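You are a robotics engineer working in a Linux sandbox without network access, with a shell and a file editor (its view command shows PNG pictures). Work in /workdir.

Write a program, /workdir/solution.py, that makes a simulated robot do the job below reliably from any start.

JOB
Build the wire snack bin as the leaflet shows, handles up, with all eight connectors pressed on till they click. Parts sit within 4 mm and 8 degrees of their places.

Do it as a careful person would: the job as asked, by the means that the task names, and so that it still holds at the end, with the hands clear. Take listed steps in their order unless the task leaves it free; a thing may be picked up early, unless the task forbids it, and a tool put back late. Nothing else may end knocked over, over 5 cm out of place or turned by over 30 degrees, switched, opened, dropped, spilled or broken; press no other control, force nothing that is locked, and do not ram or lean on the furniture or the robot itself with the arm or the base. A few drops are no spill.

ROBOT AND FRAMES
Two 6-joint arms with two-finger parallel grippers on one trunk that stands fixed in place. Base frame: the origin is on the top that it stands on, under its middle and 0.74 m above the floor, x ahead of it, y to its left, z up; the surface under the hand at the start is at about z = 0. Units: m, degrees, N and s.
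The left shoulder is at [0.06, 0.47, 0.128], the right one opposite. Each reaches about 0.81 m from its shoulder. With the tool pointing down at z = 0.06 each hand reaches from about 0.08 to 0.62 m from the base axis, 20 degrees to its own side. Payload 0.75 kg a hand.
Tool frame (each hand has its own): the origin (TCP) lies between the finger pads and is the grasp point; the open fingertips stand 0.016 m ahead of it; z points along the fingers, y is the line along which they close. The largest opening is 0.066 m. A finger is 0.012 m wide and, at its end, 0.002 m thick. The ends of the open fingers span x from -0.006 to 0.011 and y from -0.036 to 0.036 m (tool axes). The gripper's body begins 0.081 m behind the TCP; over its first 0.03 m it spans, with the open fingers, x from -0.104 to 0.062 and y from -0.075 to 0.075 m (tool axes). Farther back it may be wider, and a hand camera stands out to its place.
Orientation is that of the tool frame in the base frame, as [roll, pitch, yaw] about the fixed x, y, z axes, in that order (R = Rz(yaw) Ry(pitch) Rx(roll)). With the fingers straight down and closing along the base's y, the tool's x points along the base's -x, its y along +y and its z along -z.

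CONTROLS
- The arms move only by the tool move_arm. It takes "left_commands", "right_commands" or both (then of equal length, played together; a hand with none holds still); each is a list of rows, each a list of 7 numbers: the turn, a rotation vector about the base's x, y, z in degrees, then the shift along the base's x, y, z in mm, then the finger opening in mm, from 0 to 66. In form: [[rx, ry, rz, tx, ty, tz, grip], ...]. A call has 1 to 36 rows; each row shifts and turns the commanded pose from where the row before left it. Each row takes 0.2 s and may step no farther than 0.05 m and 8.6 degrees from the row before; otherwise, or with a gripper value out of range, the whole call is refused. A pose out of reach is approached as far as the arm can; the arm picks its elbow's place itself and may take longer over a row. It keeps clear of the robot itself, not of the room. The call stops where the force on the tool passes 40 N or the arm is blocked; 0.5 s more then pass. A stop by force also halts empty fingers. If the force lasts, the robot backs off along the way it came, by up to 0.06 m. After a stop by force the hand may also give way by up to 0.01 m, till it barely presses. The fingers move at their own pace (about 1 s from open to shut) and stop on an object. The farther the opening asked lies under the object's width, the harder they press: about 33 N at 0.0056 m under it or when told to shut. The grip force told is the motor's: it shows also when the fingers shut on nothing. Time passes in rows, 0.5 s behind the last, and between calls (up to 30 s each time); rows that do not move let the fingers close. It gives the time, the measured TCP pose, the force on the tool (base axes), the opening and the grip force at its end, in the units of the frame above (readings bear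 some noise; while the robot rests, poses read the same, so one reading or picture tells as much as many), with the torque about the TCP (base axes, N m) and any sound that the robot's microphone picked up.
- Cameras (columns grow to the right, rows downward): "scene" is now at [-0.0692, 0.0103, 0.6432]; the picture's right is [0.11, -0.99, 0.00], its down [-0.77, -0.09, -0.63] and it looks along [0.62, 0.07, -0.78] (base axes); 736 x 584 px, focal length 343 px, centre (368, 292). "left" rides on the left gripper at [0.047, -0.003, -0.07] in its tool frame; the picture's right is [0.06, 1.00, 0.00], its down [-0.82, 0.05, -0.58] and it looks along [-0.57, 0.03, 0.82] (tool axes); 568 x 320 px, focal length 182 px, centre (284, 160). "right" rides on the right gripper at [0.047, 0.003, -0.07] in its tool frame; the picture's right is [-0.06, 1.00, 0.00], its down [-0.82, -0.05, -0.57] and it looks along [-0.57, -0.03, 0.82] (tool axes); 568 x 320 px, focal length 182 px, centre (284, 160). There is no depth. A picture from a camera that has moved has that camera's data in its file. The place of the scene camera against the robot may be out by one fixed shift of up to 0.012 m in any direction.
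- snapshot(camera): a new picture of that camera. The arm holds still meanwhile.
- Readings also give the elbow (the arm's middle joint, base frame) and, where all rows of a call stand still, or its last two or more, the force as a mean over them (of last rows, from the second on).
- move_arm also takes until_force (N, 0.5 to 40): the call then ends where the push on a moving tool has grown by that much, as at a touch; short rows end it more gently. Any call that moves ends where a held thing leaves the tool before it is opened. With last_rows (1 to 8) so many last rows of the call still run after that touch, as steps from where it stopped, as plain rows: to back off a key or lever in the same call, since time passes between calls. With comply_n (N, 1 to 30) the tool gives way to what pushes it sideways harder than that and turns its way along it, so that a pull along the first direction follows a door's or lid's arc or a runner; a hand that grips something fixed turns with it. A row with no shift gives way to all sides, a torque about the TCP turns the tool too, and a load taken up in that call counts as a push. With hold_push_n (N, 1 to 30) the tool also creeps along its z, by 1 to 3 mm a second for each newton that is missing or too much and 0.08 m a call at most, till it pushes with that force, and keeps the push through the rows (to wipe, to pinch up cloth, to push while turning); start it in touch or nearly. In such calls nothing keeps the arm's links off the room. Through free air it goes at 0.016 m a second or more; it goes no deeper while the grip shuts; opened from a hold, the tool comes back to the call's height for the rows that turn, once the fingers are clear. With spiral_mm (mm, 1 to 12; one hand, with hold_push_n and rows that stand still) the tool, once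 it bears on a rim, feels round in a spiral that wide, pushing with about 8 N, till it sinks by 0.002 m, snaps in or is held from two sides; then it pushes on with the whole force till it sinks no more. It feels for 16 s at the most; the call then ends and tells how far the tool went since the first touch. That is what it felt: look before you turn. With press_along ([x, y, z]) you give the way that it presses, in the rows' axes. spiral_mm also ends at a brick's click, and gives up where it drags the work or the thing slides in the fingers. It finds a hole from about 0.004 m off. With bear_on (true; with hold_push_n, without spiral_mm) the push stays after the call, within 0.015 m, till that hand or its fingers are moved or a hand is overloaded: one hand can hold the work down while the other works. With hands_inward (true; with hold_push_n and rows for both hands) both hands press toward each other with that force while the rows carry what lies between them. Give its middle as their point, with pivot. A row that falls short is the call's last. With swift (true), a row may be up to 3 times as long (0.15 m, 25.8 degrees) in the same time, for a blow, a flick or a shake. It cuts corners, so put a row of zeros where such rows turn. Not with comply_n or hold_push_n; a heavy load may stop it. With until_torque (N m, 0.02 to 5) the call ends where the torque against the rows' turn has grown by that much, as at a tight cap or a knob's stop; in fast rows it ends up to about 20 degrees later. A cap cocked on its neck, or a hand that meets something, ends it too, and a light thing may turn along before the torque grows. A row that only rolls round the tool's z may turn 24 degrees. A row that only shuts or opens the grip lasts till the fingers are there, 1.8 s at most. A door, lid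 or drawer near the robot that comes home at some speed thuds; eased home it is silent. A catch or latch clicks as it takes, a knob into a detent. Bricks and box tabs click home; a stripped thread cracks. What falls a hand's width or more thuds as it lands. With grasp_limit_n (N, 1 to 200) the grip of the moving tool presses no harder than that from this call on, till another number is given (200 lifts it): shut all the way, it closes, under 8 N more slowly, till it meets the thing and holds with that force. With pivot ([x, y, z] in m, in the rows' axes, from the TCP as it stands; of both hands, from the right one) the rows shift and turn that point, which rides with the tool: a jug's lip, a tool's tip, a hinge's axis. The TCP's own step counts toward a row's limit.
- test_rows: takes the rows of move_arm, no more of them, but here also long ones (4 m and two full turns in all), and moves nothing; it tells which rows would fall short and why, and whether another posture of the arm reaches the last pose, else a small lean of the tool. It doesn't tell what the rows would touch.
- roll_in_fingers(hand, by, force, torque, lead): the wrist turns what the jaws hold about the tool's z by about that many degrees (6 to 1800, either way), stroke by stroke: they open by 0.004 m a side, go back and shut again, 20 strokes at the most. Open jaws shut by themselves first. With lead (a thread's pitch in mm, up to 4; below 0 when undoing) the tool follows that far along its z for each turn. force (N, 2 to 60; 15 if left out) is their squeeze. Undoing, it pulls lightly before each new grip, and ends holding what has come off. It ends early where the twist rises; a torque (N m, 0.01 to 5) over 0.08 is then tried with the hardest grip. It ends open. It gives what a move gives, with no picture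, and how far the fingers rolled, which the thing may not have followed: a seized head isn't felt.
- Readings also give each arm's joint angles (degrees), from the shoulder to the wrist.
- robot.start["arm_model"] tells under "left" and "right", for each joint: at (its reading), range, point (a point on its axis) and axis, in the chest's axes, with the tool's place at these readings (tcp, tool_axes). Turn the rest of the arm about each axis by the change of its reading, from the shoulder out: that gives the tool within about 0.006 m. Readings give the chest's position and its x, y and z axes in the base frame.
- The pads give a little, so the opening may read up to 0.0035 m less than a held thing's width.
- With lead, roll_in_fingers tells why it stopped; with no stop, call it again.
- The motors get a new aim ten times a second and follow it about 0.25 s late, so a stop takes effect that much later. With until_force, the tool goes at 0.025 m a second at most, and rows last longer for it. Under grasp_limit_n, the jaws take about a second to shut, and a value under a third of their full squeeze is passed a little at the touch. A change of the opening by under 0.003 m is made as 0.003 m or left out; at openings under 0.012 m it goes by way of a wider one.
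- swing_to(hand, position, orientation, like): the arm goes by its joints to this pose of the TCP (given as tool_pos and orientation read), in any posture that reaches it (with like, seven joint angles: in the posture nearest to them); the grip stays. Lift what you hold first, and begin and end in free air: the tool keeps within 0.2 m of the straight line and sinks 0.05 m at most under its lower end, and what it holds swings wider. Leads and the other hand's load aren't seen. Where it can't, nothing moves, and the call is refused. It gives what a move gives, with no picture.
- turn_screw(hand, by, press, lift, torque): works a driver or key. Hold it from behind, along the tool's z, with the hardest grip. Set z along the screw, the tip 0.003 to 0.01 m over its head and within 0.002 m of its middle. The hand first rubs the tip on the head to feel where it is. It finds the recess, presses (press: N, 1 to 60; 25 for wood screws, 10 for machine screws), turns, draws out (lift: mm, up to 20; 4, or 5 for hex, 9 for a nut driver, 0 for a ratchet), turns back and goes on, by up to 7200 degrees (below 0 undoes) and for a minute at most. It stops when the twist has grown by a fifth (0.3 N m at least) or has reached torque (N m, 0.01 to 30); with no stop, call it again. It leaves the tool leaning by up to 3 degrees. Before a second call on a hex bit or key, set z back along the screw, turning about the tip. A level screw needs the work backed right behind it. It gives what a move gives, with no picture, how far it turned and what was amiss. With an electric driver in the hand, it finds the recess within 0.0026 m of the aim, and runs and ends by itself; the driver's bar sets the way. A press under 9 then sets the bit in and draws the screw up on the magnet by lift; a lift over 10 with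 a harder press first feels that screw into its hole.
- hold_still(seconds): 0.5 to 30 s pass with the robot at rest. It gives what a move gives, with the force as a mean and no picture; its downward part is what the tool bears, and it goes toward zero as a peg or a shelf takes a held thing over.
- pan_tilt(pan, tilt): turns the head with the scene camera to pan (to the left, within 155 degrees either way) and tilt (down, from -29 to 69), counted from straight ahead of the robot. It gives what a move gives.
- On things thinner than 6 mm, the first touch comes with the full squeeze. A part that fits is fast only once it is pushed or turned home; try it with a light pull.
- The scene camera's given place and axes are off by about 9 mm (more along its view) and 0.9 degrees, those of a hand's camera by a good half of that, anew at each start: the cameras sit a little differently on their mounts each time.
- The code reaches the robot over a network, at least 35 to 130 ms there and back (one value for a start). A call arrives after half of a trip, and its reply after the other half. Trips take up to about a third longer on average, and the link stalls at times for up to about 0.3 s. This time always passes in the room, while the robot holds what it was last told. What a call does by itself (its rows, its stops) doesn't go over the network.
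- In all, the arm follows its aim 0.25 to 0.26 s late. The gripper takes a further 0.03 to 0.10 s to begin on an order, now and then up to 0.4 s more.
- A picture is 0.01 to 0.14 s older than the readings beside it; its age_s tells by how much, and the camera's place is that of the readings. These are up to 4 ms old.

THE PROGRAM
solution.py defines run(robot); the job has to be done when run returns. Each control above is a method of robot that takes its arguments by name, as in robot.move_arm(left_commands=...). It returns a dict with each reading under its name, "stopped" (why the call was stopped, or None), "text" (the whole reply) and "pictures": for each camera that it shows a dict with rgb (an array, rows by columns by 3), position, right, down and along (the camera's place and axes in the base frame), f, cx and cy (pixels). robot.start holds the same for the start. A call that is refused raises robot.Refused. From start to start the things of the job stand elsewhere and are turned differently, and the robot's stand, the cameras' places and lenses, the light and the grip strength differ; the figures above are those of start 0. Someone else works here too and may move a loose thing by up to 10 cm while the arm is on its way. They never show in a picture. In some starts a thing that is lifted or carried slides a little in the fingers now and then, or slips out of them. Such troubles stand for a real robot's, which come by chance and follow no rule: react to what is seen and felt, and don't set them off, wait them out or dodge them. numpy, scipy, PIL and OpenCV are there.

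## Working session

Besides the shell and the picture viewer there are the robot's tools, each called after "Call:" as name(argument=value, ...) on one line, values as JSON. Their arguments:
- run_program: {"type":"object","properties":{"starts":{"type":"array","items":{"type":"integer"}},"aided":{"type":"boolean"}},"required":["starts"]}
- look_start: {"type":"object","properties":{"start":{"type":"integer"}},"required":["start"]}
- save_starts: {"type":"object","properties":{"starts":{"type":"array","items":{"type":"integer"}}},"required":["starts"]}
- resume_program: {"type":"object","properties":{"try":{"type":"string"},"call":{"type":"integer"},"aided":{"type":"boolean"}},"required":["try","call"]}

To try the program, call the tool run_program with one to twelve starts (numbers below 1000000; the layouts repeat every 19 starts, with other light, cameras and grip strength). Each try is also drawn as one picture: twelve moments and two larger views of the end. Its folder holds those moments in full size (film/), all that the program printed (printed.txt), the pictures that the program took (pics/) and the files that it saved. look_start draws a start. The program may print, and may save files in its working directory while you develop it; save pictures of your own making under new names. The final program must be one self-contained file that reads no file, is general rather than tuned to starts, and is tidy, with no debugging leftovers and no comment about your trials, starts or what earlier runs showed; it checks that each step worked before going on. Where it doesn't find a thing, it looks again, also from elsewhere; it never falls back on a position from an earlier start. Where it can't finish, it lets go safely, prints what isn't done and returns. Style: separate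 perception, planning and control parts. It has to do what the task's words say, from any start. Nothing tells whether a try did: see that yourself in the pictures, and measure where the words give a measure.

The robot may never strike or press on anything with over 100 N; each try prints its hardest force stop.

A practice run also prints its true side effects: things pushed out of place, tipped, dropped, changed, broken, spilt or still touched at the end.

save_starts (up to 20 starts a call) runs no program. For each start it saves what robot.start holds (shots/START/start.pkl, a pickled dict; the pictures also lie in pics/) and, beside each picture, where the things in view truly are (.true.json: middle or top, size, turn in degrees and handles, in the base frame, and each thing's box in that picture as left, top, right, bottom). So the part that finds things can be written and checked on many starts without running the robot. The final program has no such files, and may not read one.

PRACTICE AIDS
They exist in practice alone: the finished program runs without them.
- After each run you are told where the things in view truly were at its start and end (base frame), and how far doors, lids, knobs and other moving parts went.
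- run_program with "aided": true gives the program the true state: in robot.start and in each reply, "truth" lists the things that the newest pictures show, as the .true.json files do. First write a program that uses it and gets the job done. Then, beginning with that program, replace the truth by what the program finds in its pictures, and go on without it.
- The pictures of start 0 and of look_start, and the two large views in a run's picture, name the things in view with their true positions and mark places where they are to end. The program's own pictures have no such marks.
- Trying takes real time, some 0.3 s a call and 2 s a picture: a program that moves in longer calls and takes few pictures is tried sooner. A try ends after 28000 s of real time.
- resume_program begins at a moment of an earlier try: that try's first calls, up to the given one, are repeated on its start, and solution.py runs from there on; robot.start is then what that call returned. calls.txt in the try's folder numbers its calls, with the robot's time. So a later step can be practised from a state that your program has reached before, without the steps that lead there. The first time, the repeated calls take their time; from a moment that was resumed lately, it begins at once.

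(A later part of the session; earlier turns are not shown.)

```bash
cd /workdir && cat src/50_*
```

```text
# ---------------------------------------------------------------------------
# Planning
# ---------------------------------------------------------------------------

PARKED = np.array([0, -10, 85, 0, 100, 0]) * DEG


def block(T, size, rounding=0.0):
    """An obstacle standing on the pose T: a box whose upright edges may be rounded."""
    return T @ shift(z=size[2] / 2), np.array(size) / 2 - [rounding, rounding, 0], rounding


def part_blocks(kind, T):
    if kind.slots:
        return [block(T, (kind.length, kind.length, kind.height), RADIUS)]
    handle = [block(T, (0.07, 2 * WIRE, kind.height + kind.handle))] if kind.handle else []
    return [block(T, (kind.length, 2 * WIRE, kind.height))] + handle


def part_balls(kind, T):
    if kind.slots:
        points, radius = np.array([[0, 0, kind.height / 2]]), RADIUS + 0.004
    else:
        along = np.linspace(-0.5, 0.5, 9) * (kind.length - 0.012)
        points, radius = grid(along, 0, np.linspace(0.006, kind.height - 0.006, 5)), 0.007
        points = np.vstack([points, grid(span(0.026, 0.013), 0, kind.height + kind.handle - 0.006)])
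    return np.c_[place(T, points), np.full(len(points), radius)]


def hand_balls(opening, load=None):
    """The hand, and the part that it holds (posed in the tool frame), as balls."""
    rows = [*both_fingers(FINGER_BALLS, opening), BODY_BALLS + [0, 0, 0, 0.003]]
    return np.vstack(rows + ([part_balls(load.kind, load.pose)] if load else []))


def arm_balls(arm, q, hand):
    """Centres (for each posture) and radii of the balls of a hand and of its arm."""
    root, elbow, wrist = np.moveaxis(arm.chain(q)[1][..., 1:4, :], -2, 0)
    links = [elbow + share * (wrist - elbow) for share in (0, 0.2, 0.4, 0.6, 0.8)]
    links += [root + share * (elbow - root) for share in (0.4, 0.7)]
    return (np.concatenate([place(arm.tool(q), hand[:, :3]), np.stack(links, -2)], -2),
            np.r_[hand[:, 3], np.full(len(links), 0.045)])


@dataclass
class Obstacles:
    blocks: list
    balls: tuple = (np.zeros((0, 3)), np.zeros(0))  # of the other arm
    table: bool = True

    def clearance(self, centres, radii):
        """For each set of balls, how far the nearest is from any obstacle (up to 6 cm)."""
        least = np.minimum(centres[..., 2] - radii if self.table else np.inf,
                           np.full(centres.shape[:-1], 0.06))
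        radii = np.broadcast_to(radii, least.shape)
        for T, half, rounding in self.blocks:
            near = norm(centres - T[:3, 3]) - radii < norm(half) + rounding + 0.06
            out = abs((centres[near] - T[:3, 3]) @ T[:3, :3]) - half
            beside = norm(np.maximum(out[:, :2], 0)) + np.minimum(out[:, :2].max(1), 0) - rounding
            distance = (np.hypot(np.maximum(beside, 0), np.maximum(out[:, 2], 0))
                        + np.minimum(np.maximum(beside, out[:, 2]), 0))
            least[near] = np.minimum(least[near], distance - radii[near])
        if len(self.balls[1]):
            apart = cdist(centres.reshape(-1, 3), self.balls[0]) - self.balls[1]
            least = np.minimum(least, apart.min(1).reshape(least.shape) - radii)
        return least.min(-1)


class Room:
    """What is known of the table. Built parts are posed in the frame of the floor panel."""

    def __init__(self):
        self.floor = self.leaflet = self.tray = self.rack = None
        self.rack_known = False
        self.touched = False  # the bin, since the floor panel was last seen
        self.loose = []
        self.built = {}

    def fitted(self, kind):
        return [seat[1] for seat in self.built if seat[0] is kind]

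    def bare_seats(self):
        """The seats that are still empty, in the leaflet's order."""
        return [(kind, index) for kind, indices in STEPS for index in indices
                if (kind, index) not in self.built]

    def missing(self, kind):
        """How many parts of a kind are neither fitted nor known to lie anywhere."""
        return (sum(seat[0] is kind for seat in self.bare_seats())
                - sum(part.kind is kind for part in self.loose))

    def walls_at(self, corner):
        return [self.built[(LONG, SHORT)[wall % 2], wall] for wall in (corner, (corner - 1) % 4)]

    def free_spots(self):
        """Places in and around the connector tray where a loose connector may stand."""
        spots = grid(np.arange(-0.34, 0.18, 0.003), span(0.26, 0.003), 0) + self.tray[:3, 3]
        spots[:, 2] = TRAY_FLOOR * (abs(place(inv(self.tray), spots)[:, :2]) < np.array(TRAY[:2]) / 2).all(1)
        taken = Obstacles(self.fixtures()[1:2] + self.bin(self.floor)[:1], table=False)
        return spots[taken.clearance(spots[:, None], np.zeros(1)) > 0.01]

    def fixtures(self):
        board = self.leaflet @ pose(turn(1, -LEAFLET_LEAN), (LEAFLET[0] / 2, 0, 0))
        return [block(board @ shift(x=-0.06), (0.12, LEAFLET[1], LEAFLET[2] / np.cos(LEAFLET_LEAN))),
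                block(self.leaflet, (*LEAFLET[:2], 0.01)), block(self.tray, (*TRAY[:2], 0.008)),
                block(self.rack, (*TRAY[:2], 0.022 if self.rack_known else 0.145))]

    def around_bin(self, skip=()):
        return self.fixtures() + [b for part in self.loose if part not in skip
                                  for b in part_blocks(part.kind, part.pose)]

    def bin(self, floor, skip=()):
        blocks = [block(floor, (*2 * (STUDS[0, :2] + RADIUS), DISC_HEIGHT), RADIUS)]
        blocks += [block(floor @ shift(*stud), (0.01, 0.01, STUD_HEIGHT)) for stud in STUDS]
        return blocks + [b for part in self.built.values() if part not in skip
                         for b in part_blocks(part.kind, floor @ part.pose)]

    def blocks(self, skip=()):
        return self.around_bin(skip) + self.bin(self.floor, skip)


def strain(arm, poses, hand, obstacles, least=0.002, roomy=0.012):
    """Joint angles for tool poses, and a cost that grows near obstacles and joint limits."""
    q, room = arm.joints(poses)
    cost = np.full(room.shape, np.inf)
    reached = room > 3 * DEG
    if reached.any():
        clear = obstacles.clearance(*arm_balls(arm, q[reached], hand))
        cost[reached] = np.where(clear < least, np.inf,
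                                 3 * np.clip(1 - clear / roomy, 0, 1) ** 2
                                 + 3 * np.clip(1 - room[reached] / (25 * DEG), 0, 1) ** 2)
    return q, cost


def route(arm, start, goal, hand, obstacles, margin=0.02):
    """Postures to pass through, straight in joint space, or None."""
    ends = obstacles.clearance(*arm_balls(arm, np.array([start, goal]), hand))

    def asides(q):
        raised, room = arm.joints(pose(t=np.outer([0.04, 0.08, 0.14], UP)) @ arm.tool(q), q)
        drawn = q - np.outer([12, 25, 40], [0, DEG, 0, 0, 0, 0])
        return [q, *raised[room > 3 * DEG], *drawn, np.r_[q[0], PARKED[1:]]]

    def stepped(vias):
        legs = [np.linspace(a, b, 2 + int(abs(b - a).max() / (2 * DEG)))
                for a, b in zip([start] + vias, vias + [goal])]
        return np.vstack(legs)

    options = [[a, b] for a, b in product(asides(start), asides(goal))]
    options.sort(key=lambda vias: abs(np.diff([start, *vias, goal], axis=0)).max(1).sum())
    for vias in options:
        path = stepped(vias)
        centres, radii = arm_balls(arm, path, hand)
        gone = np.r_[0, np.cumsum(norm(np.diff(centres[:, 0], axis=0)))]
        needed = np.minimum(margin, np.minimum(ends[0] + 0.2 * gone,
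                                               ends[1] + 0.2 * (gone[-1] - gone)) - 0.002)
        if (obstacles.clearance(centres, radii) >= needed).all():
            return [q for q in vias if q is not start and q is not goal] + [goal]
    return None


def bearing(arm, points):
    out = points - arm.shoulder
    return np.arctan2(out[..., 1], out[..., 0])


def viewpoints(arm, target, distances, rolls=(0,)):
    """Tool poses whose camera has the target between the fingertips, and their lines of sight."""
    heading, tilt, roll, distance = grid(bearing(arm, target) + span(90, 15) * DEG,
                                         np.arange(-20, 71, 10) * DEG, rolls, distances).T
    R = pointing(heading, tilt) @ turn(2, roll)
    mount = arm.mount()
    sights = R @ mount[:3, :3] @ np.array([0, -0.29, 0.957])
    return pose(R, target - distance[:, None] * sights - R @ mount[:3, 3]), sights


def fresh_view(arm, target, distances, steepness, hand, obstacles, taken, rolls=(0,)):
    """A posture for a picture of the target that differs from the postures already taken."""
    poses, sights = viewpoints(arm, target, distances, rolls)
    down = np.arcsin(-sights[:, 2]) / DEG
    keep = (down > steepness[0]) & (down < steepness[1])
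    q, cost = strain(arm, poses[keep], hand, obstacles, 0.04, 0.06)
    cost = cost + abs(q[:, 3]) * 0.2 + abs(q[:, 5]) * 0.2 - 2 * np.sin(down[keep] * DEG)
    if taken:
        cost -= 3 * np.minimum(cdist(q * [3, 2, 2, 1, 1, 0.5], np.array(taken)
                                     * [3, 2, 2, 1, 1, 0.5]).min(1), 1.5)
    return q[cost.argmin()] if np.isfinite(cost).any() else None


def connector_grips(kind, step=7.5):
    """Tool poses in a connector's frame, and how little each is liked."""
    heading, tilt, back = grid(np.arange(0, 360, step) * DEG, np.arange(12, 61, 8) * DEG,
                               [0, 0.005]).T
    grips = (pose(pointing(heading, tilt), (kind.height - 0.009) * UP)
             @ pose(t=np.outer(back, -UP)) @ shift(x=-0.002))
    return grips, abs(tilt / DEG - 18) / 20 + 60 * back + 0.3 * np.sin(2 * heading) ** 2


def twist(q):
    """Pressing with a rolled forearm loads its weakest joint."""
    return 0.5 * abs(np.sin(q[..., 3]))


def plan_connector(arm, parts, seat, room, other):
    """The loose connector to fetch for a seat and the grip on it; None if none works."""
    kind = parts[0].kind
    grips, cost = connector_grips(kind)
    seated = (seat @ kind.turns)[:, None] @ grips
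    hand = hand_balls(kind.opening)
    obstacles = Obstacles(room.blocks(), other)
    q, placing = strain(arm, seated, hand_balls(0.042), obstacles, roomy=0.006)
    placing += twist(q) + strain(arm, shift(z=0.035) @ seated, hand, obstacles)[1]
    cost = cost + placing.min(0)
    usable = np.flatnonzero(np.isfinite(cost))
    best, choice = np.inf, None
    for part in parts if len(usable) else ():
        obstacles = Obstacles(room.blocks([part]), other)
        held = part.pose @ grips[usable]
        total = cost[usable] + sum(share * strain(arm, T, hand, obstacles)[1] for share, T in (
            (1.0, held), (0.3, held @ kind.backed), (0.3, shift(z=0.05) @ held)))
        if total.min() < best:
            best, choice = total.min(), (part, grips[usable[total.argmin()]])
    return choice


def easiest_turn(arm, load, seat, obstacles):
    """Of the turns in which a held part fits a seat, the one that suits the arm; None if none does."""
    q, room = arm.joints(seat @ load.kind.turns @ inv(load.pose))
    clear = obstacles.clearance(*arm_balls(arm, q, hand_balls(load.kind.opening - 0.008)))
    ease = np.minimum(room / (25 * DEG), (clear + 0.003) / 0.012)
    if ease.max() < 0:
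        return None
    return load.kind.turns[np.argmax(np.where(ease < 0, -np.inf, np.minimum(ease, 1) - 0.3 * twist(q)))]


def hover_of(kind):
    """In the frame of a seat: where its part waits. A short wall slides in from outside."""
    return shift(0, 0.022 * (kind is SHORT), 0.04)


def panel_grips(kind, alongs, heading, tilts):
    """Tool poses on a panel's top edge, in the panel's frame."""
    along, tilt = grid(alongs, tilts * DEG).T
    return pose(pointing(heading, tilt), grid(along, 0, kind.height - 0.012))


def placing_grips(kind):
    """The left hand's grips on a panel, and how little each is liked."""
    grips = panel_grips(kind, np.linspace(0, kind.length / 2 - 0.02, 4), np.pi, np.arange(10, 60, 8))
    return grips, 25 * grips[:, 0, 3] + np.maximum(np.pi - lean_of(grips) - 25 * DEG, 0) / (30 * DEG)


@dataclass
class Relay:
    """How a panel gets from the rack into the left hand."""
    part: Part
    station: np.ndarray  # the panel's pose when it changes hands
    grips: dict  # of each hand, in the panel's frame


def panel_strain(arm, panels, grips, obstacles):
    """For each pose of a panel and each grip on it, the cost of coming in and holding it."""
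    held, hand = panels[:, None] @ grips, hand_balls(LONG.opening)
    q, cost = strain(arm, held, hand, obstacles, 0.006, 0.03)
    return cost + 0.5 * twist(q) + 0.5 * strain(arm, held @ LONG.backed, hand, obstacles, 0.006, 0.03)[1]


def plan_panel(giver, taker, parts, seat, room):
    """The relay for one of the loose panels, or None."""
    kind = parts[0].kind
    gives = panel_grips(kind, [0.014 - kind.length / 2], 0, np.arange(20, 66, 7.5))
    takes, dislike = placing_grips(kind)
    hand, everything = hand_balls(kind.opening), Obstacles(room.blocks())
    hovering = (seat @ hover_of(kind) @ kind.turns)[:, None] @ takes
    placing = (panel_strain(taker, seat @ kind.turns, takes, everything) + dislike
               + 0.5 * strain(taker, hovering, hand, everything)[1])
    picking = np.vstack([panel_strain(giver, part.pose @ kind.turns, gives,
                                      Obstacles(room.blocks([part]))) for part in parts])
    x, y, yaw, z = grid([0.36, 0.42, 0.48], [-0.08, -0.02, 0.04, 0.1], np.arange(60, 121, 15) * DEG,
                        [0.17, 0.21]).T
    stations, balls = flat(x, y, yaw, z), part_balls(kind, np.eye(4))
    stations = stations[everything.clearance(place(stations, balls[:, :3]), balls[:, 3]) > 0.025]
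    apart = np.array([np.minimum(*(Obstacles([], (place(give, hand[:, :3]), hand[:, 3]), False)
                                   .clearance(place(T, hand[:, :3]), hand[:, 3])
                                   for T in (takes, takes @ kind.backed))) for give in gives])
    total = ((0.5 * panel_strain(giver, stations, gives, everything) + picking.min(0))[:, :, None]
             + (0.5 * panel_strain(taker, stations, takes, everything) + placing.min(0))[:, None]
             + np.where(apart < 0.015, np.inf, 40 * np.maximum(0.04 - apart, 0)))
    if not np.isfinite(total).any():
        return None
    station, give, take = np.unravel_index(total.argmin(), total.shape)
    part, spin = divmod(picking[:, give].argmin(), 2)
    parts[part].pose = parts[part].pose @ kind.turns[spin]
    return Relay(parts[part], stations[station], {giver.side: gives[give], taker.side: takes[take]})


def centred(kind, held):
    """A part's pose in the tool frame once the pads have pushed it, and laid a panel flat, between them."""
    normal = np.sign(held[1, 1]) * held[:3, 1]
    T = held.copy() if kind.slots else pose(rotation(np.cross(normal, [0, 1, 0]))) @ held
    T[1, 3] = 0
    return T


def top_entry(room, corner):
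    """Where a top connector best meets two walls as they stand; its centre post has to miss both."""
    seat = seat_of(TOP, corner)
    entry = seat.copy()
    for wall in room.walls_at(corner):
        outward = -(inv(wall.pose) @ seat @ shift(z=TOP.engaged))[1, 3]
        entry[:2, 3] += wall.pose[:2, 1] * max(outward, 0.5 * outward)
    return entry


def footprint(floors):
    points = np.vstack([np.linspace(STUDS[i - 1], STUDS[i], 7)[1:] for i in range(4)])
    return place(floors, points + 0.005 * UP), np.full(len(points), RADIUS)


def grips_on(kind, coarse=False):
    """The left hand's grips on a part as it sits in the bin, and how little each is liked."""
    if not kind.slots:
        grips, dislike = (values[::1 + coarse] for values in placing_grips(kind))
        return np.vstack(kind.turns[:, None] @ grips), np.tile(dislike, 2)
    grips, dislike = connector_grips(kind, 45 if coarse else 7.5)
    rows = np.arange(len(grips)).reshape(-1, 7, 2)
    rows = rows[1::2, 1:, 1] if coarse and kind is TOP else rows[:, 1::2, 0] if coarse else rows[..., 0]
    return grips[rows.ravel()], dislike[rows.ravel()]


def fitting_costs(arm, floors, room, seats):
    """How awkward each seat is for the arm to get at, with the floor panel at each of these poses."""
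    leaflet, costs = Obstacles(room.fixtures()[:1]), []
    hand = np.array([[0, 0, -0.1, 0.05], [0, 0, -0.16, 0.043], [0, 0, -0.2, 0.048]])
    for kind, index in seats:
        grips, dislike = grips_on(kind, coarse=True)
        tools = (floors @ seat_of(kind, index))[:, None] @ grips
        cost = np.maximum(*(strain(arm, shift(z=z) @ tools, hand, leaflet, roomy=0.025)[1]
                            for z in (0, 0.035)))
        costs.append(np.minimum((cost + dislike).min(1), 8))
    return np.array(costs)


def site_cost(arm, floors, room):
    """How awkward the rest of the job is, above all its next step, at each of these sites."""
    seats = room.bare_seats()
    costs = fitting_costs(arm, floors, room, seats)
    due = [kind is seats[0][0] for kind, _ in seats]
    return costs.max(0) + 0.2 * costs.sum(0) + costs[due].max(0)


def drag_grip(arm, way, room, other):
    """A foot, or once there are walls one of these, and a grip on it that can follow this way."""
    walls = [part for part in room.built.values() if not part.kind.slots]
    around, best, choice = Obstacles(room.around_bin(), other), 6, None
    for part in walls or room.built.values():
        grips, dislike = grips_on(part.kind)
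        hand = hand_balls(part.kind.opening)
        free = Obstacles(room.bin(np.eye(4), [part])[1:]).clearance(
            place(part.pose @ grips, hand[:, :3]), hand[:, 3]) > 0.005
        held = way[::5, None] @ part.pose @ grips
        q, costs = strain(arm, np.concatenate([held, held[[0, -1]] @ part.kind.backed]), hand, around,
                          0.005)
        smooth = abs(np.diff(q[:5], axis=0)).max((0, 2)) < 60 * DEG
        costs = np.where(free & smooth, dislike + costs.max(0), np.inf)
        if costs.min() < best:
            best, choice = costs.min(), (part, grips[costs.argmin()])
    return choice


def plan_drag(arm, room, other):
    """A fitted part, a grip on it and the floor panel's way to a better site; None if there is none."""
    around = Obstacles(room.around_bin(), table=False)
    x, y, yaw = *room.floor[:2, 3], yaw_of(room.floor)
    moves = grid(span(0.18, 0.009), span(0.216, 0.009), span(105, 7.5) * DEG)
    moves = moves[x + moves[:, 0] > room.leaflet[0, 3] + 0.18]
    floors = flat(*(moves + [x, y, yaw]).T)
    clear = around.clearance(*footprint(floors))
    seats = np.array([seat_of(*seat)[:3, 3] for seat in room.bare_seats()])
    far = norm(place(floors, seats) - arm.shoulder).max(1) + np.where(clear < 0.008, np.inf, 0)
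    rows = np.argsort(far)[:min(3300, np.isfinite(far).sum())]
    rows = np.r_[rows[:200], rows[200:900:3], rows[900::12]]
    moves = moves[rows]
    cost = (site_cost(arm, floors[rows], room) + 40 * np.maximum(0.02 - clear[rows], 0)
            + 0.1 * abs(moves[:, 2]))
    better = np.flatnonzero(cost < site_cost(arm, room.floor[None], room)[0] - 0.5)
    needed = min(0.008, around.clearance(*footprint(room.floor[None]))[0] - 0.002)
    share = np.linspace(0, 1, 21)[:, None]
    bow = 4 * share * (1 - share)
    tries = Counter()  # for each turn, so that the search does not dwell on one that cannot be made
    for k in better[np.argsort(cost[better])]:
        for shifting, turning, bulge in ((share, share, 0), (share ** 2, share ** 0.5, 0),
                                         (share ** 0.5, share ** 2, 0), (share, share, 0.04)):
            way = flat(*([x, y, yaw] + moves[k] * np.c_[shifting, shifting, turning]
                         + bulge * bow * [1, -1, 0]).T)
            if tries[moves[k, 2]] < 4 and around.clearance(*footprint(way)).min() >= needed:
                tries[moves[k, 2]] += 1
                choice = drag_grip(arm, way, room, other)
                if choice:
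                    return *choice, way
                break
    return None
```

```bash
cd /workdir && cat src/70_*
```

```text
# ---------------------------------------------------------------------------
# The job
# ---------------------------------------------------------------------------

# How much a turn (rad) and a shift (m) about and along x, y and z matter when a hand closes in.
FINE_WEIGHTS = np.array([0.05, 0.05, 0.04, 1, 1, 0.4])
PANEL_WEIGHTS = np.array([0.08, 0.08, 0.1, 1, 1, 0.4])
# The rising push on a connector (N), each with a twist (degrees) that frees it if it binds.
PUSHES = ((13, 0), (19, 0), (24, 0), (26, 0), (26, 2), (28, -2), (30, 0), (32, 4), (32, -4), (32, 7),
          (32, -7), (32, 0))
AWKWARD = 4.5  # a seat that costs more than this is brought nearer first
SETBACKS = 10


class Builder:
    """The left hand fits every part; the right hand passes it the panels and watches."""

    def __init__(self, robot):
        self.robot, self.room = robot, Room()
        self.left, self.right = Hand(robot, "left"), Hand(robot, "right")
        self.eyes = Eyes(robot, (self.left, self.right), self.room)
        self.relay = None  # of the panel that is on its way
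        self.sited = False  # whether the floor panel lies where the arm works best
        self.doubts = []

    # -- getting about

    def other(self, hand):
        return self.right if hand is self.left else self.left

    def other_balls(self, hand):
        other = self.other(hand)
        return arm_balls(other.arm, other.q, other.balls)

    def obstacles(self, hand):
        return Obstacles(self.room.blocks(), self.other_balls(hand))

    def travel(self, hand, q, margin=0.025):
        def way():
            return (route(hand.arm, hand.q, q, hand.balls, self.obstacles(hand), margin)
                    or route(hand.arm, hand.q, q, hand.balls, self.obstacles(hand), margin / 2))

        vias = way()
        if not vias and q is not PARKED and not self.other(hand).load:
            self.park(self.other(hand))
            vias = way()
        if not vias:
            raise Trouble("no free way for the %s arm" % hand.side)
        if not hand.follow([q for via in vias for q in (via, via)]):
            raise Trouble("the %s arm was stopped on its way" % hand.side)

    def reach(self, hand, T):
        q, room = hand.arm.joints(T)
        if room < 0:
            raise OutOfReach("out of the %s arm's reach" % hand.side)
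        self.travel(hand, q)

    def park(self, hand):
        if abs(hand.q - PARKED).max() > 5 * DEG:
            self.travel(hand, PARKED)

    def settle(self, hand, target, point, drops, weights=FINE_WEIGHTS):
        """Comes down on a pose through these heights over it, as downward steps end most exactly."""
        for drop in drops:
            hand.nudge(shift(z=drop) @ target, point + drop * UP, weights)

    # -- looking around

    def survey(self):
        for hand in self.left, self.right:
            lifts = hand.q - np.outer(np.arange(0, 40, 2), [0, DEG, 0, 0, 0, 0])
            high = lifts[np.argmax(hand.arm.tool(lifts)[:, 2, 3] > 0.33)]
            hand.follow([high, high, np.r_[0, high[1:]], PARKED])
        self.look_over_table()
        for hand in self.right, self.left:
            self.calibrate(hand)
            self.park(hand)
        self.take_stock()

    def take_stock(self):
        self.look_over_table()
        if any(not kind.slots for kind, _ in self.room.bare_seats()):
            self.find_panels()
            self.park(self.right)
        self.find_connectors()

    def look_over_table(self):
        for head in None, (0, 52), (15, 45), (-15, 45):
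            if head:
                self.robot.pan_tilt(pan=head[0], tilt=head[1])
            view = self.eyes.snap("scene")
            if (self.eyes.sight_floor(view) or bool(self.room.built)) & self.eyes.sight_fixtures(view):
                return
        raise Trouble("the floor panel, the trays or the leaflet are not to be seen")

    def look(self, hand, target, distances, steepness, taken, rolls=(0,)):
        """A picture of the target from a posture unlike those taken before."""
        if not hand.load:
            hand.opening = WIDEST
        q = fresh_view(hand.arm, target, distances, steepness, hand.balls, self.obstacles(hand),
                       taken, rolls)
        if q is None:
            raise Trouble("no place to look from")
        taken.append(q)
        self.travel(hand, q, 0.04)
        return self.eyes.snap(hand.side)

    def calibrate(self, hand):
        taken, good = [], 0
        for _ in range(12):
            view = self.look(hand, self.room.floor[:3, 3], (0.2, 0.26, 0.32), (38, 90), taken,
                             (0, -70 * DEG, 70 * DEG) if good > 1 else (0,))
            self.eyes.sight_fingers(view)
            good += self.eyes.sight_floor(view, rough=good < 3)
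            if good == 6:
                return
        raise Trouble("the %s camera does not make out the floor panel" % hand.side)

    def find_floor(self, hand):
        taken = []
        for _ in range(5):
            view = self.look(hand, self.room.floor[:3, 3], (0.2, 0.26, 0.32), (40, 90), taken)
            if self.eyes.sight_floor(view):
                return
        raise Trouble("the floor panel is not to be seen")

    def find_connectors(self):
        room, views, taken = self.room, [], []
        for x, y in (0.03, 0), (-0.14, 0), (-0.05, 0), (-0.1, -0.1), (-0.1, 0.1), (0.05, 0):
            views.append(self.look(self.left, room.tray[:3, 3] + [x, y, 0], (0.22, 0.28), (40, 62),
                                   taken))
            if len(views) > 2:
                self.eyes.sight_connectors(views)
                if not room.missing(FOOT) + room.missing(TOP):
                    return

    def find_panels(self):
        room, views, taken = self.room, [], []
        room.rack_known = False
        for _ in range(5):
            views.append(self.look(self.right, room.rack[:3, 3] + 0.07 * UP, (0.2, 0.26), (25, 70),
                                   taken))
            if len(views) > 1:
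                self.eyes.sight_panels(views)
                if not room.missing(LONG) + room.missing(SHORT):
                    break
        room.rack_known = True

    def watch(self, target, taken):
        """A picture of a spot on the bin from the right hand."""
        return self.look(self.right, target, (0.2, 0.25, 0.3, 0.36), (25, 60), taken)

    # -- taking up and putting down

    def take(self, hand, part, grip):
        """From its waiting pose the hand moves in on a part and shuts."""
        target = part.pose @ grip
        hand.glide(target @ shift(z=-0.025))
        if not hand.glide(shift(z=0.005) @ target, until_force=15):
            raise Trouble("the %s hand met something on its way in" % hand.side)
        self.settle(hand, target, target[:3, 3], (0.002, 0))
        hand.grip(0)
        hand.load = Part(part.kind, centred(part.kind, inv(hand.tool) @ part.pose),
                         part.pose if part.home is None else part.home)
        if not hand.holds:
            raise Trouble("the grip missed the %s" % part.kind.name)

    def lift(self, hand, height):
        hand.glide(shift(z=height) @ hand.tool)
        if not hand.holds:
            raise Trouble("the %s slipped out" % hand.load.kind.name)

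    def let_go(self, hand):
        """Opens the hand and draws it back; gives the part as it was left, and the grip it had."""
        load, hand.load = hand.load, None
        part = Part(load.kind, hand.tool @ load.pose, load.home)
        hand.grip(load.kind.opening)
        hand.glide(hand.tool @ load.kind.backed)
        return part, inv(load.pose)

    def sink(self, hand, seat, entry):
        """Lowers the held part, first toward `entry`, till it bears; gives its height and free force."""
        kind, grip, goal = hand.load.kind, inv(hand.load.pose), entry
        weights = FINE_WEIGHTS if kind.slots else PANEL_WEIGHTS
        hand.glide(shift(z=kind.engaged + 0.011) @ goal @ grip)
        self.settle(hand, goal @ grip, goal[:3, 3], kind.engaged + np.array([0.008, 0.004]), weights)
        free, waits = hand.force[2], 4
        for _ in range(24):
            height = (hand.tool @ hand.load.pose)[2, 3] - seat[2, 3]
            if hand.force[2] - free > (7 if height > 0.004 else 3.5) or height < -0.006:
                break
            goal = entry if height > kind.engaged - 0.007 else seat
            wait = (waits > 0 and height > kind.engaged - 0.002
                    and norm((weights * hand.miss(goal @ grip, goal[:3, 3]))[:5]) > 0.0015)
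            waits -= wait
            self.settle(hand, goal @ grip, goal[:3, 3], [height - (0.0005 if wait else 0.004)], weights)
        return height, free

    def press(self, hand, seat, free, pushes):
        """Raises a straight push on the held part till it clicks or the pushes run out, and eases off."""
        start, grip = hand.aim, inv(hand.load.pose)
        for level, spin in pushes:
            if hand.clicked:
                hand.push(0, seat @ grip, seat[:3, 3])
                break
            if not hand.push(np.clip(level - (hand.force[2] - free), 0, 7),
                             seat @ flat(0, 0, spin * DEG) @ grip, seat[:3, 3]):
                return
        hand.send([start])

    def put_back(self, hand):
        """Returns the held part to where it was taken from."""
        if hand is self.left and not hand.load.kind.slots:
            self.hand_over(hand)
            hand = self.right
        home = hand.load.home
        spin = easiest_turn(hand.arm, hand.load, home, Obstacles(self.room.fixtures()[:1]))
        if spin is None:
            raise Trouble("the %s cannot be put back" % hand.load.kind.name)
        self.reach(hand, shift(z=0.05) @ home @ spin @ inv(hand.load.pose))
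        self.sink(hand, home @ spin, home @ spin)
        part, _ = self.let_go(hand)
        self.room.loose.append(Part(part.kind, part.pose))

    # -- fetching

    def fetch_connector(self, kind, seat):
        hand, room = self.left, self.room
        for _ in range(4):
            parts = [part for part in room.loose if part.kind is kind]
            if not parts:
                raise Trouble("no %s is to be seen" % kind.name)
            plan = plan_connector(hand.arm, parts, seat, room, self.other_balls(hand))
            if not plan:
                raise OutOfReach("no grip suits the %s" % kind.name)
            part, grip = plan
            planned, hand.opening = part.pose, kind.opening
            self.reach(hand, planned @ grip @ kind.backed)
            if not self.eyes.sight_connector(self.eyes.snap(hand.side), part):
                self.find_connectors()
            elif near(planned, part.pose, 5, 4):
                self.take(hand, part, grip)
                room.loose.remove(part)
                return self.lift(hand, 0.05)
        raise Trouble("no %s can be gripped" % kind.name)

    def fetch_panel(self, kind, seat):
        """The right hand draws a panel out of the rack and passes it to the left."""
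        hand, room = self.right, self.room
        self.park(self.left)
        parts = [part for part in room.loose if part.kind is kind]
        if not parts:
            raise Trouble("no %s is to be seen" % kind.name)
        self.relay = plan_panel(hand.arm, self.left.arm, parts, seat, room)
        if not self.relay:
            raise OutOfReach("no grips suit the %s" % kind.name)
        part, grip, hand.opening = self.relay.part, self.relay.grips[hand.side], kind.opening
        self.reach(hand, part.pose @ grip @ kind.backed)
        if not self.eyes.sight_panel([self.eyes.snap(hand.side), self.eyes.snap("scene")], part):
            raise Trouble("the %s is no longer in its place" % kind.name)
        self.take(hand, part, grip)
        room.loose.remove(part)
        self.lift(hand, 0.04)
        self.hand_over(hand)

    def hand_over(self, giver):
        taker, load = self.other(giver), giver.load
        self.reach(giver, self.relay.station @ inv(load.pose))
        self.eyes.sight_held_panel([self.eyes.snap("scene")], giver)
        panel, grip = Part(load.kind, giver.tool @ load.pose, load.home), self.relay.grips[taker.side]
        taker.opening = load.kind.opening
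        self.reach(taker, panel.pose @ grip @ load.kind.backed)
        self.take(taker, panel, grip)
        self.let_go(giver)
        self.park(giver)
        self.eyes.sight_held_panel([self.eyes.snap("scene"), self.eyes.snap(taker.side)], taker)

    # -- fitting

    def line_up(self, index, taken):
        """Holds the part over its seat and measures both; gives the seat and the entry to it."""
        hand, room, eyes, kind = self.left, self.room, self.eyes, self.left.load.kind
        seat = seat_of(kind, index)
        for _ in range(3):
            floor, held = room.floor, hand.load.pose
            spin = easiest_turn(hand.arm, hand.load, floor @ seat, Obstacles(room.blocks()))
            if spin is None:
                raise OutOfReach("the hand cannot bring the %s to its seat" % kind.name)
            self.reach(hand, floor @ seat @ hover_of(kind) @ spin @ inv(held))
            views = [] if kind is FOOT else [self.watch((floor @ seat)[:3, 3] + 0.02 * UP, taken)]
            views.append(eyes.snap(hand.side))
            if not any([eyes.sight_floor(view) for view in views]):
                self.find_floor(self.right)
            views = [eyes.posed(view) for view in views]
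            if kind.slots:
                eyes.sight_held_connector(views[-1])
            else:
                eyes.sight_held_panel(views, hand)
            if near(floor, room.floor, 3, 6) and near(held, hand.load.pose, 8, 10):
                break
        for wall in room.walls_at(index) if kind is TOP else ():
            eyes.sight_wall(views, wall)
        entry = top_entry(room, index) if kind is TOP else seat
        return room.floor @ seat @ spin, room.floor @ entry @ spin

    def bring_in(self, index):
        """Lowers the held part till it has caught in its seat; gives the seat, height and free force."""
        hand, kind, taken = self.left, self.left.load.kind, []
        for _ in range(3):
            seat, entry = self.line_up(index, taken)
            hand.clicked, self.room.touched = False, True
            height, free = self.sink(hand, seat, entry)
            if height < 0.9 * kind.engaged - (0 if kind is FOOT else 0.003) and hand.holds:
                return seat, height, free
            self.lift(hand, 0.02)
        raise Trouble("the %s does not go into its seat" % kind.name)

    def fit_connector(self, kind, corner):
        hand, room = self.left, self.room
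        self.fetch_connector(kind, room.floor @ seat_of(kind, corner))
        seat, _, free = self.bring_in(corner)
        for tries_left in 2, 1, 0:
            self.press(hand, seat, free, PUSHES)
            part, grip = self.let_go(hand)
            if hand.clicked or not tries_left:
                break
            self.eyes.sight_connector(self.eyes.snap(hand.side), part)
            self.take(hand, part, grip)
            free = hand.force[2]
        if not hand.clicked:
            self.doubts.append("a %s did not click" % kind.name)
        room.built[kind, corner] = Part(kind, seat_of(kind, corner))

    def fit_panel(self, kind, index):
        hand, room = self.left, self.room
        self.fetch_panel(kind, room.floor @ seat_of(kind, index))
        for _ in range(3):
            seat, height, free = self.bring_in(index)
            if height > 0.004:
                self.press(hand, seat, free, PUSHES[:2])
            part, grip = self.let_go(hand)
            wall = Part(kind, seat_of(kind, index))
            spin = inv(room.floor @ wall.pose) @ seat
            if not self.eyes.sight_wall([self.eyes.snap("right"), self.eyes.snap("left")], wall):
                if not self.eyes.sight_wall([self.watch(seat[:3, 3], [self.right.q])], wall):
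                    raise Trouble("the %s does not stand in the feet" % kind.name)
            if lean_of(wall.pose) < 1.6 * DEG and abs(wall.pose[2, 3] - kind.seat) < 0.004:
                room.built[kind, index] = wall
                return
            part.pose = room.floor @ wall.pose @ spin
            self.take(hand, part, grip)
            self.lift(hand, 0.04)
        raise Trouble("the %s does not stand upright" % kind.name)

    def drag_floor(self):
        """Slides the bin, by a fitted part, to where the left hand works better; says whether it did."""
        hand, room = self.left, self.room
        plan = plan_drag(hand.arm, room, self.other_balls(hand))
        if not plan:
            return False
        part, grip, way = plan
        hand.opening = part.kind.opening
        self.reach(hand, room.floor @ part.pose @ grip @ part.kind.backed)
        self.eyes.sight_floor(self.eyes.snap(hand.side))
        if near(way[0], room.floor, 3, 8):
            self.take(hand, Part(part.kind, room.floor @ part.pose), grip)
            hand.load.home, room.touched = None, True
            grip = inv(room.floor) @ hand.tool
            for leg in np.array_split(way[1:], 4):
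                hand.follow(hand.arm.joints(shift(z=0.001) @ leg @ grip, hand.q)[0])
            room.floor = levelled(hand.tool @ inv(grip))
            self.let_go(hand)
            self.find_floor(hand)
        return True

    def next_seat(self):
        """The easiest seat of the step that is due, after bringing the bin within reach."""
        room = self.room
        seats = [seat for seat in room.bare_seats() if seat[0] is room.bare_seats()[0][0]]
        self.park(self.right)
        for drags_left in 3, 2, 1, 0:
            costs = fitting_costs(self.left.arm, room.floor[None], room, seats)[:, 0]
            if not room.built or not drags_left or self.sited and costs.min() < AWKWARD:
                break
            moved = self.drag_floor()
            self.sited = not moved or bool(room.fitted(LONG))
            if not moved:
                break
        return seats[costs.argmin()]

    # -- the whole

    def clear_hands(self):
        """Leaves both hands empty and parked, whatever they were in the middle of."""
        for hand in self.left, self.right:
            load = hand.load
            if load and (not hand.holds or load.home is None or self.other(hand).load):
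                self.let_go(hand)
            elif self.obstacles(hand).clearance(*arm_balls(hand.arm, hand.q, hand.balls)) < 0.02:
                hand.glide(shift(z=0.04) @ hand.tool if load else hand.tool @ shift(z=-0.04))
        for hand in self.left, self.right:
            if hand.load:
                self.put_back(hand)
        for hand in self.left, self.right:
            self.park(hand)

    def build(self):
        setbacks, upset = 0, False
        while self.room.bare_seats():
            try:
                if upset:
                    self.clear_hands()
                    self.take_stock()
                    self.find_floor(self.left)
                    upset = False
                kind, index = self.next_seat()
                (self.fit_connector if kind.slots else self.fit_panel)(kind, index)
            except Trouble as trouble:
                print("Setback:", trouble)
                setbacks, upset = setbacks + 1, True
                self.sited &= not isinstance(trouble, OutOfReach)
                if setbacks == SETBACKS:
                    return


def run(robot):
    builder = Builder(robot)
    try:
        builder.survey()
        builder.build()
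        builder.clear_hands()
    except Trouble as trouble:
        print("Stopped:", trouble)
    undone = ["a %s is not fitted" % kind.name for kind, _ in builder.room.bare_seats()]
    print("Not done: " + "; ".join(undone + builder.doubts) if undone or builder.doubts
          else "The bin is built.")
```

```bash
cd /workdir && cat dev/wrap.py dev/util.py dev/bench.py dev/sub.py dev/build.sh dev/expd.py dev/t_plan.py; cat /tmp/b1.py /tmp/v2.py
```

```text
import pickle as _pk, time as _time, traceback as _tb
np.set_printoptions(precision=2, suppress=True, linewidth=200)
def g6(A,B): return gap(A,B)/np.r_[[DEG]*3,[.001]*3]
class Spy:
    def __init__(s, robot):
        s.r=robot; s.start=robot.start; s.Refused=robot.Refused; s.n=0; s.t0=_time.time(); s.log=[]; s.limit=globals().get('LIMIT',2400)
        s.last=robot.start; s.seen={}; s.pics=0; s.sounds=[]
        _pk.dump({k:v for k,v in robot.start.items()},open('start.pkl','wb'))
    def __reduce__(s): return (_get_spy,())
    def __getattr__(s, name):
        f=getattr(s.r,name)
        def call(**kw):
            if _time.time()-s.t0>s.limit: raise SystemExit('wall clock')
            r=f(**kw); s.n+=1
            if 'left_tool_pos' in r: s.last=r
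            s.pics+=name=='snapshot'; s.truth=r.get('truth',getattr(s,'truth',[]))
            extra=[l for l in r['text'].split('\n') if not l.startswith(('time','left_','right_','chest','head pan','left joints','right joints','stops so far'))]
            if extra and name!='snapshot': say('   !',s.n,' | '.join(extra)[:230])
            s.log.append((s.n,name,kw,{k:v for k,v in r.items() if k!='pictures'}))
            return r
        return call
    def true(s,name):
        say('   TRUTH',*['%s %s y%.1f t%.1f z%s;'%(t['name'],np.round(np.array(t['centre'])*1000),t['yaw'],t['tilt'],t['foot_top_z']) for t in s.truth if name in t['name']])
    def bin(s,room):
        fl=[t for t in s.truth if 'floor' in t['name']]
        if not fl: return
        F=flat(*fl[0]['centre'][:2],fl[0]['yaw']*DEG)
        if abs(wrap(yaw_of(F)-yaw_of(room.floor)))>np.pi/2: F=F@flat(0,0,np.pi)
        o=[]
        for t in s.truth:
            p=place(inv(F),np.array([t['centre']]))[0]
            if ('connector' in t['name'] or 'wire panel' in t['name']) and 'tray' not in t['name'] and abs(p[0])<.14 and abs(p[1])<.11:
                o.append('%s[%.0f %.0f %.0f y%.0f t%.0f]'%(t['name'][0],*p*1000,wrap(t['yaw']*DEG-yaw_of(F),np.pi/2)/DEG,t['tilt']))
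        say('   BIN',g6(room.floor,F)[2:5].round(1),*sorted(o))
    def note(s,tag,**kw): s.log.append((s.n,'note',tag,_pk.loads(_pk.dumps(kw))))
def _get_spy(): return SPY
def say(*a): print(*a,file=TRACE,flush=True)
def checkpoint(b,tag): _pk.dump(b,open(f'ck_{SPY.n}.pkl','wb')); say('checkpoint',tag,SPY.n)
def _as_lib():
    import sys,types
    m=types.ModuleType('lib'); m.__dict__.update(globals()); sys.modules['lib']=m
    for o in list(globals().values()):
        if getattr(o,'__module__',None)==__name__ and isinstance(o,(type,types.FunctionType)): o.__module__='lib'
    Kind.__reduce__=lambda s:[n for n in('FOOT','TOP','LONG','SHORT') if globals()[n] is s][0]
def restore(path):
    b=_pk.load(open(path,'rb')); return b
def _spy_on():
    _as_lib()
    g=globals(); m0=g['match']; v0=View.__init__
    def init(s,*a): v0(s,*a); s.index=SPY.pics; s.call=SPY.n
    View.__init__=init
    def match(views,shape,*a,**k):
        r=m0(views,shape,*a,**k)
        for v in views:
            M=carried(r.pose,shape((v.eye-r.pose[:3,3])@r.pose[:3,:3])); uv=v.project(M[:,:3])[0]
            SPY.log.append((SPY.n,'match',v.index,dict(uv=uv[v.shows(uv)].astype('float32'),share=r.share,count=r.count,pose=r.pose,camera=v.camera,by=_tb.extract_stack(limit=2)[0].name)))
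        return r
    g['match']=match
    p0=Eyes.posed
    def posed(s,v):
        r=p0(s,v); SPY.log.append((SPY.n,'view',v.index,dict(camera=v.camera,name=v.name,q={k:h.q for k,h in s.hands.items()},tool={k:h.tool for k,h in s.hands.items()},mount={k:h.arm.mount() for k,h in s.hands.items()},width={k:h.width for k,h in s.hands.items()},load={k:h.load and (h.load.kind.name,h.load.pose.copy()) for k,h in s.hands.items()},floor=s.room.floor))); return r
    Eyes.posed=posed
    def trace(cls,name):
        f=getattr(cls,name)
        def w(s,*a,**k):
            before=s.room.floor; loads={n:h.load and h.load.pose.copy() for n,h in s.hands.items()}; parts=[(p,p.pose.copy()) for p in a if isinstance(p,Part)]
            r=f(s,*a,**k); o=[]
            if name=='sight_floor' and before is not None: o=[g6(before,s.room.floor)[2:5],'cost %.0f n %d'%(s.calibration.cost,len(s.calibration.stands))]
            if 'held' in name: o=[g6(loads[n],h.load.pose) for n,h in s.hands.items() if h.load]
            o+=[g6(T,p.pose) for p,T in parts]
            say('  ',SPY.n,name,*['%s#%d'%(v.name,v.index) for v in a if isinstance(v,View)],r if isinstance(r,(bool,np.bool_,type(None))) else '',*o); return r
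        setattr(cls,name,w)
    for n in dir(Eyes):
        if n.startswith('sight_'): trace(Eyes,n)
    def step(name):
        f=getattr(Builder,name)
        def w(s,*a,**k):
            say(SPY.n,name,*[getattr(x,'name',getattr(x,'side',x)) for x in a if isinstance(x,(Kind,Hand,int,str,np.integer))],'wall %.0f cpu %.0f'%(_time.time()-SPY.t0,_time.process_time()))
            if name in('sink','press'): Hand._watch=(a[0],a[1])
            if name=='sink' and not np.allclose(a[1],a[2]): say('      entry',g6(a[1],a[2])[3:5])
            if name=='next_seat': checkpoint(s,'')
            try: return f(s,*a,**k)
            except Trouble as e: say('   TROUBLE in',name,e); raise
            finally:
                if name in('let_go','lift'): Hand._watch=None
                if name in('fit_connector','fit_panel','drag_floor'): SPY.bin(s.room)
        setattr(Builder,name,w)
    for n,f in list(vars(Builder).items()):
        if callable(f) and not n.startswith('_') and n not in('other','other_balls','obstacles','travel','reach','settle','look','park','watch'): step(n)
    Hand._watch=None; n0=Hand._note
    def _note(s,r):
        n0(s,r)
        if Hand._watch and Hand._watch[0] is s and s.load: say('     ',SPY.n,g6(Hand._watch[1],s.tool@s.load.pose),'F',s.force,'w %.1f'%(s.width*1000))
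    Hand._note=_note
_run=run
def run(robot):
    global SPY,TRACE
    TRACE=open('trace.txt','w'); SPY=Spy(robot); c0=_time.process_time(); _spy_on()
    try: _run(SPY)
    except BaseException: print(_tb.format_exc()[-900:]); say(_tb.format_exc())
    finally:
        _pk.dump(SPY.log,open('log.pkl','wb')); say('END'); print('calls',SPY.n,'pics',SPY.pics,'wall %.0f cpu %.0f'%(_time.time()-SPY.t0,_time.process_time()-c0))
import sys,json,pickle,glob,time; sys.path.insert(0,'/workdir/dev')
from lib import *
from tile import tile
np.set_printoptions(precision=2,suppress=True,linewidth=200)
import lib; lib._get_spy=lambda:None
def pic(path):
    d=json.load(open(path[:-4]+'.json')); d['rgb']=cv2.imread(path)[...,::-1].copy(); return d
def draw(v,pts,s=2,img=None,col=(0,255,0),r=6):
    if img is None: img=cv2.resize(v.rgb.astype('uint8'),None,fx=s,fy=s,interpolation=cv2.INTER_CUBIC)
    uv,z=v.project(np.asarray(pts)[:,:3])
    for u in (uv[z>0.01]+.5)*s-.5:
        if abs(u).max()<1e4: cv2.circle(img,(int(round(u[0]*8)),int(round(u[1]*8))),r,col,-1,cv2.LINE_AA,3)
    return img
def shp(v,shape,T): return carried(T,shape((v.eye-T[:3,3])@T[:3,:3]))
def things(n): return json.load(open(f'/workdir/shots/{n}/pics/000_scene.true.json'))['things']
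def g6(A,B): return gap(A,B)/np.r_[[DEG]*3,[.001]*3]
def runlog(run):
    """log entries; snapshots get the path of their picture"""
    d=f'/workdir/runs/{run}'; L=pickle.load(open(d+'/log.pkl','rb')); files=sorted((f for f in glob.glob(d+'/pics/*.png') if '/000_' not in f),key=lambda f:int(f.split('/')[-1].split('_')[0])); i=0; last=None
    for e in L:
        if e[1]=='snapshot': last=e[3]['file']=files[i] if i<len(files) else None; i+=1
        if e[1]=='note': e[3]['file']=last
    return L
def notes(L,tag): return [e[3] for e in L if e[1]=='note' and e[2]==tag]
def overlay(run,idx,s=2,by=None,crop=None):
    """picture number idx (1-based, order of snapshots) with the logged matches"""
    L=runlog(run); f=[e[3]['file'] for e in L if e[1]=='snapshot'][idx-1]
    img=cv2.resize(cv2.imread(f)[...,::-1],None,fx=s,fy=s,interpolation=cv2.INTER_CUBIC); txt=[]
    for e in L:
        if e[1]=='match' and e[2]==idx and (by is None or e[3]['by'] in by):
            col=(0,255,0) if e[3]['share']>.7 else (255,255,0) if e[3]['share']>.5 else (255,0,0)
            for u in (e[3]['uv']+.5)*s-.5: cv2.circle(img,(int(round(u[0]*8)),int(round(u[1]*8))),6,col,-1,cv2.LINE_AA,3)
            txt.append('%s %.2f'%(e[3]['by'][-9:],e[3]['share']))
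    if crop: img=img[crop[1]*s:crop[3]*s,crop[0]*s:crop[2]*s].copy()
    cv2.putText(img,'#%d '%idx+' '.join(txt)[:110],(4,14),0,.45,(0,255,255),1)
    return img
def view_of(run,idx,L=None):
    L=L or runlog(run); f=[e[3]['file'] for e in L if e[1]=='snapshot'][idx-1]
    d=[e[3] for e in L if e[1]=='view' and e[2]==idx][-1]; v=View(pic(f),d['name']); v.camera=d['camera']; v.info=d; v.index=idx
    if v.name!='scene': hide_fingers(v,v.camera@inv(d['mount'][v.name]),d['width'][v.name])
    return v
def joint_log(run,side):
    st=pickle.load(open(f'/workdir/runs/{run}/start.pkl','rb')); A=Arm(st,side); aim=A.read_joints(st); T=A.chain(aim)[0]; out=[]
    for e in runlog(run):
        if e[1]=='move_arm' and side+'_commands' in e[2]:
            for r in e[2][side+'_commands']: T=nudged(T,np.r_[np.array(r[:3])*DEG,np.array(r[3:6])/1000])
            q=A.read_joints(e[3])
            if e[3]['stopped']: T=A.chain(q)[0]
            out.append((e[0],A.solve(T,q)[0],q,np.array(e[3][side+'_ft_force']),len(e[2][side+'_commands'])))
    return out
def last_overlay(run,idx,s=2,crop=None,by=None):
    L=runlog(run); f=[e[3]['file'] for e in L if e[1]=='snapshot'][idx-1]
    img=cv2.resize(cv2.imread(f)[...,::-1],None,fx=s,fy=s,interpolation=cv2.INTER_CUBIC)
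    es=[e for e in L if e[1]=='match' and e[2]==idx and (by is None or e[3]['by'] in by)]
    if es:
        for u in (es[-1][3]['uv']+.5)*s-.5: cv2.circle(img,(int(round(u[0]*8)),int(round(u[1]*8))),6,(0,255,0),-1,cv2.LINE_AA,3)
    if crop: img=img[crop[1]*s:crop[3]*s,crop[0]*s:crop[2]*s].copy()
    cv2.putText(img,'#%d '%idx+(' %.2f'%es[-1][3]['share'] if es else ''),(4,14),0,.45,(0,255,255),1); return img
def snaps(run): return [(i+1,e[0],e[2]['camera']) for i,e in enumerate(e for e in runlog(run) if e[1]=='snapshot')]
import sys,re; sys.path.insert(0,'/workdir/dev')
from util import *
def true_floor(truth,est):
    fl=[t for t in truth if 'floor' in t['name']]
    if not fl: return None
    F=flat(*fl[0]['centre'][:2],fl[0]['yaw']*DEG)
    if abs(wrap(yaw_of(F)-yaw_of(est)))>np.pi/2: F=F@flat(0,0,np.pi)
    if abs(wrap(yaw_of(F)-yaw_of(est)))<.55*DEG: F=flat(*F[:2,3],yaw_of(est))
    return F
def full_view(run,idx,L,start):
    v=view_of(run,idx,L); d=v.info
    for s in('left','right'):
        if s!=v.name:
            A=Arm(start,s); hb=hand_balls(d['width'][s]); c,r=arm_balls(A,d['q'][s],hb); c=place(d['tool'][s]@inv(A.tool(d['q'][s])),c); hide_balls(v,c,r)
    return v
def cases(run,what):
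    """(call, picture indices) of the trace lines that name `what`"""
    L=runlog(run); S=[e for e in L if e[1]=='snapshot']; st=pickle.load(open(f'/workdir/runs/{run}/start.pkl','rb'))
    for l in open(f'/workdir/runs/{run}/trace.txt'):
        m=re.match(r'\s+(\d+) '+what+' (.*)',l)
        if m:
            n=int(m[1]); idx=[i+1 for i,e in enumerate(S) if e[0]<=n]
            yield n,idx,S,L,st,m[2]
def sub(f,*pairs):
    f='/workdir/'+f; s=open(f).read()
    for a,b in pairs:
        assert a in s,(f,a); s=s.replace(a,b)
    open(f,'w').write(s)
def between(f,a,b,new):
    f='/workdir/'+f; s=open(f).read(); i=s.index(a); j=s.index(b,i+1) if b else len(s); open(f,'w').write(s[:i]+new+s[j:])
#!/bin/bash
# build.sh            -> final solution.py
# build.sh dev/x.py   -> solution.py with the dev wrapper and an experiment
cd /workdir
python - "$@" <<'P'
import sys,glob
parts=[open(f).read().strip('\n') for f in sorted(glob.glob('src/*.py'))]
lib='\n\n\n'.join(parts)+'\n'
open('dev/lib.py','w').write(lib)
if sys.argv[1:]==['lib']: sys.exit()
if sys.argv[1:]: lib+='\n\n'+'\n\n'.join(open(f).read() for f in sys.argv[1:]+['dev/wrap.py'])
open('solution.py','w').write(lib)
P
LIMIT=9000
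import sys; sys.path.insert(0,'/workdir/dev')
from rooms import *
tl=lambda T:round(180-lean_of(T)/DEG)
LIM=float(sys.argv[1])
for n in map(int,sys.argv[2:]) if sys.argv[2:] else range(19):
    R,A,B=room_of(n); R.rack_known=True; other=arm_balls(B,PARKED,hand_balls(.066)); o=[]; t0=time.time(); sited=False; failed=0
    def drag():
        for i in range(3):
            p=plan_drag(A,R,other)
            if not p: o.append('nodrag'); break
            o.append('DRAG(%s t%d %s)'%(p[0].kind.name[:4],tl(p[1]),np.round(g6(R.floor,p[2][-1])[2:5]).astype(int))); R.floor=p[2][-1]
            if due().min()<LIM and R.fitted(LONG): break
    def due():
        s=R.bare_seats(); s=[x for x in s if x[0] is s[0][0]]
        return fitting_costs(A,R.floor[None],R,s)[:,0]
    for it in range(16):
        if not R.bare_seats(): break
        if R.built and (not sited or due().min()>LIM or failed): drag(); sited=True
        c=due(); kind,i=R.bare_seats()[c.argmin()]; parts=[p for p in R.loose if p.kind is kind]
        if kind.slots: p=plan_connector(A,parts,R.floor@seat_of(kind,i),R,other); part=p and p[0]; t=p and tl(p[1])
        else: p=plan_panel(B,A,parts,R.floor@seat_of(kind,i),R); part=p and p.part; t=p and tl(p.grips['left'])
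        failed=not p; o.append('%s%d:%.1f/%s'%(kind.name[0],i,c.min(),t))
        if p: R.loose.remove(part); R.built[kind,i]=Part(kind,seat_of(kind,i))
    print(n,*o,'LEFT' if R.bare_seats() else '','%.0fs'%(time.time()-t0),flush=True)
import sys; sys.path.insert(0,'/workdir/dev')
from bench import *
C=[]
for run in '010_start1','011_start2','011_start4','011_start10','011_start15':
    for n,idx,S,L,st,txt in cases(run,'sight_held_panel'):
        names=[S[i-1][2]['camera'] for i in idx[-2:]]
        if n>470: continue
        use=idx[-2:] if names[1]=='left' and names[0] in('right','scene') else idx[-1:] if names[1]=='scene' else None
        if use is None: continue
        V=[full_view(run,i,L,st) for i in use]; d=V[-1].info; side='left' if d['load']['left'] else 'right'
        kind=LONG if 'long' in d['load'][side][0] else SHORT; guess=d['tool'][side]@d['load'][side][1]
        tr=S[use[-1]-1][3]['truth']+S[use[0]-1][3]['truth']; F=true_floor(tr,d['floor'])
        c=guess@shift(z=(kind.height+kind.handle)/2)
        ts=[t for t in tr if 'wire panel' in t['name'] and norm(np.array(t['centre'])-c[:3,3])<.04]
        if not ts or F is None: continue
        t=ts[0]; ctr=place(d['floor']@inv(F),np.array([t['centre']]))[0]
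        for v in V: v.info=None
        C.append(dict(run=run,n=n,V=V,kind=kind,guess=guess,tool=d['tool'][side],ctr=ctr,t=t,txt=txt))
        print(run,n,[v.name for v in V],kind.name[0],'true-guess',(ctr-c[:3,3])@guess[:3,:3]*1000,'t',t['tilt'],'est tilt %.1f'%(lean_of(guess)/DEG),txt[:5])
import lib; lib.Kind.__reduce__=lambda s:[n for n in('FOOT','TOP','LONG','SHORT') if getattr(lib,n) is s][0]
pickle.dump(C,open('/tmp/held.pkl','wb'))
import sys; sys.path.insert(0,'/workdir/dev')
from util import *
run,a,b=sys.argv[1],int(sys.argv[2]),int(sys.argv[3])
for e in runlog(run):
    if a<=e[0]<=b and e[1] in('move_arm','snapshot'):
        r=e[3]; t=[t for t in r.get('truth',[]) if 'wire panel' in t['name'] and t['centre'][2]>.1]
        print(e[0],e[1][:4],list(e[2])[0][:5] if e[1]=='move_arm' else e[2]['camera'],*[f"{np.round(np.array(x['centre'])*1000)} y{x['yaw']} t{x['tilt']} z{x['foot_top_z']}" for x in t],*([np.round(np.array(r[s+'_tool_pos'])*1000),r[s+'_width'],np.round(r[s+'_ft_force'])] for s in('left','right') if s+'_width' in r))
```

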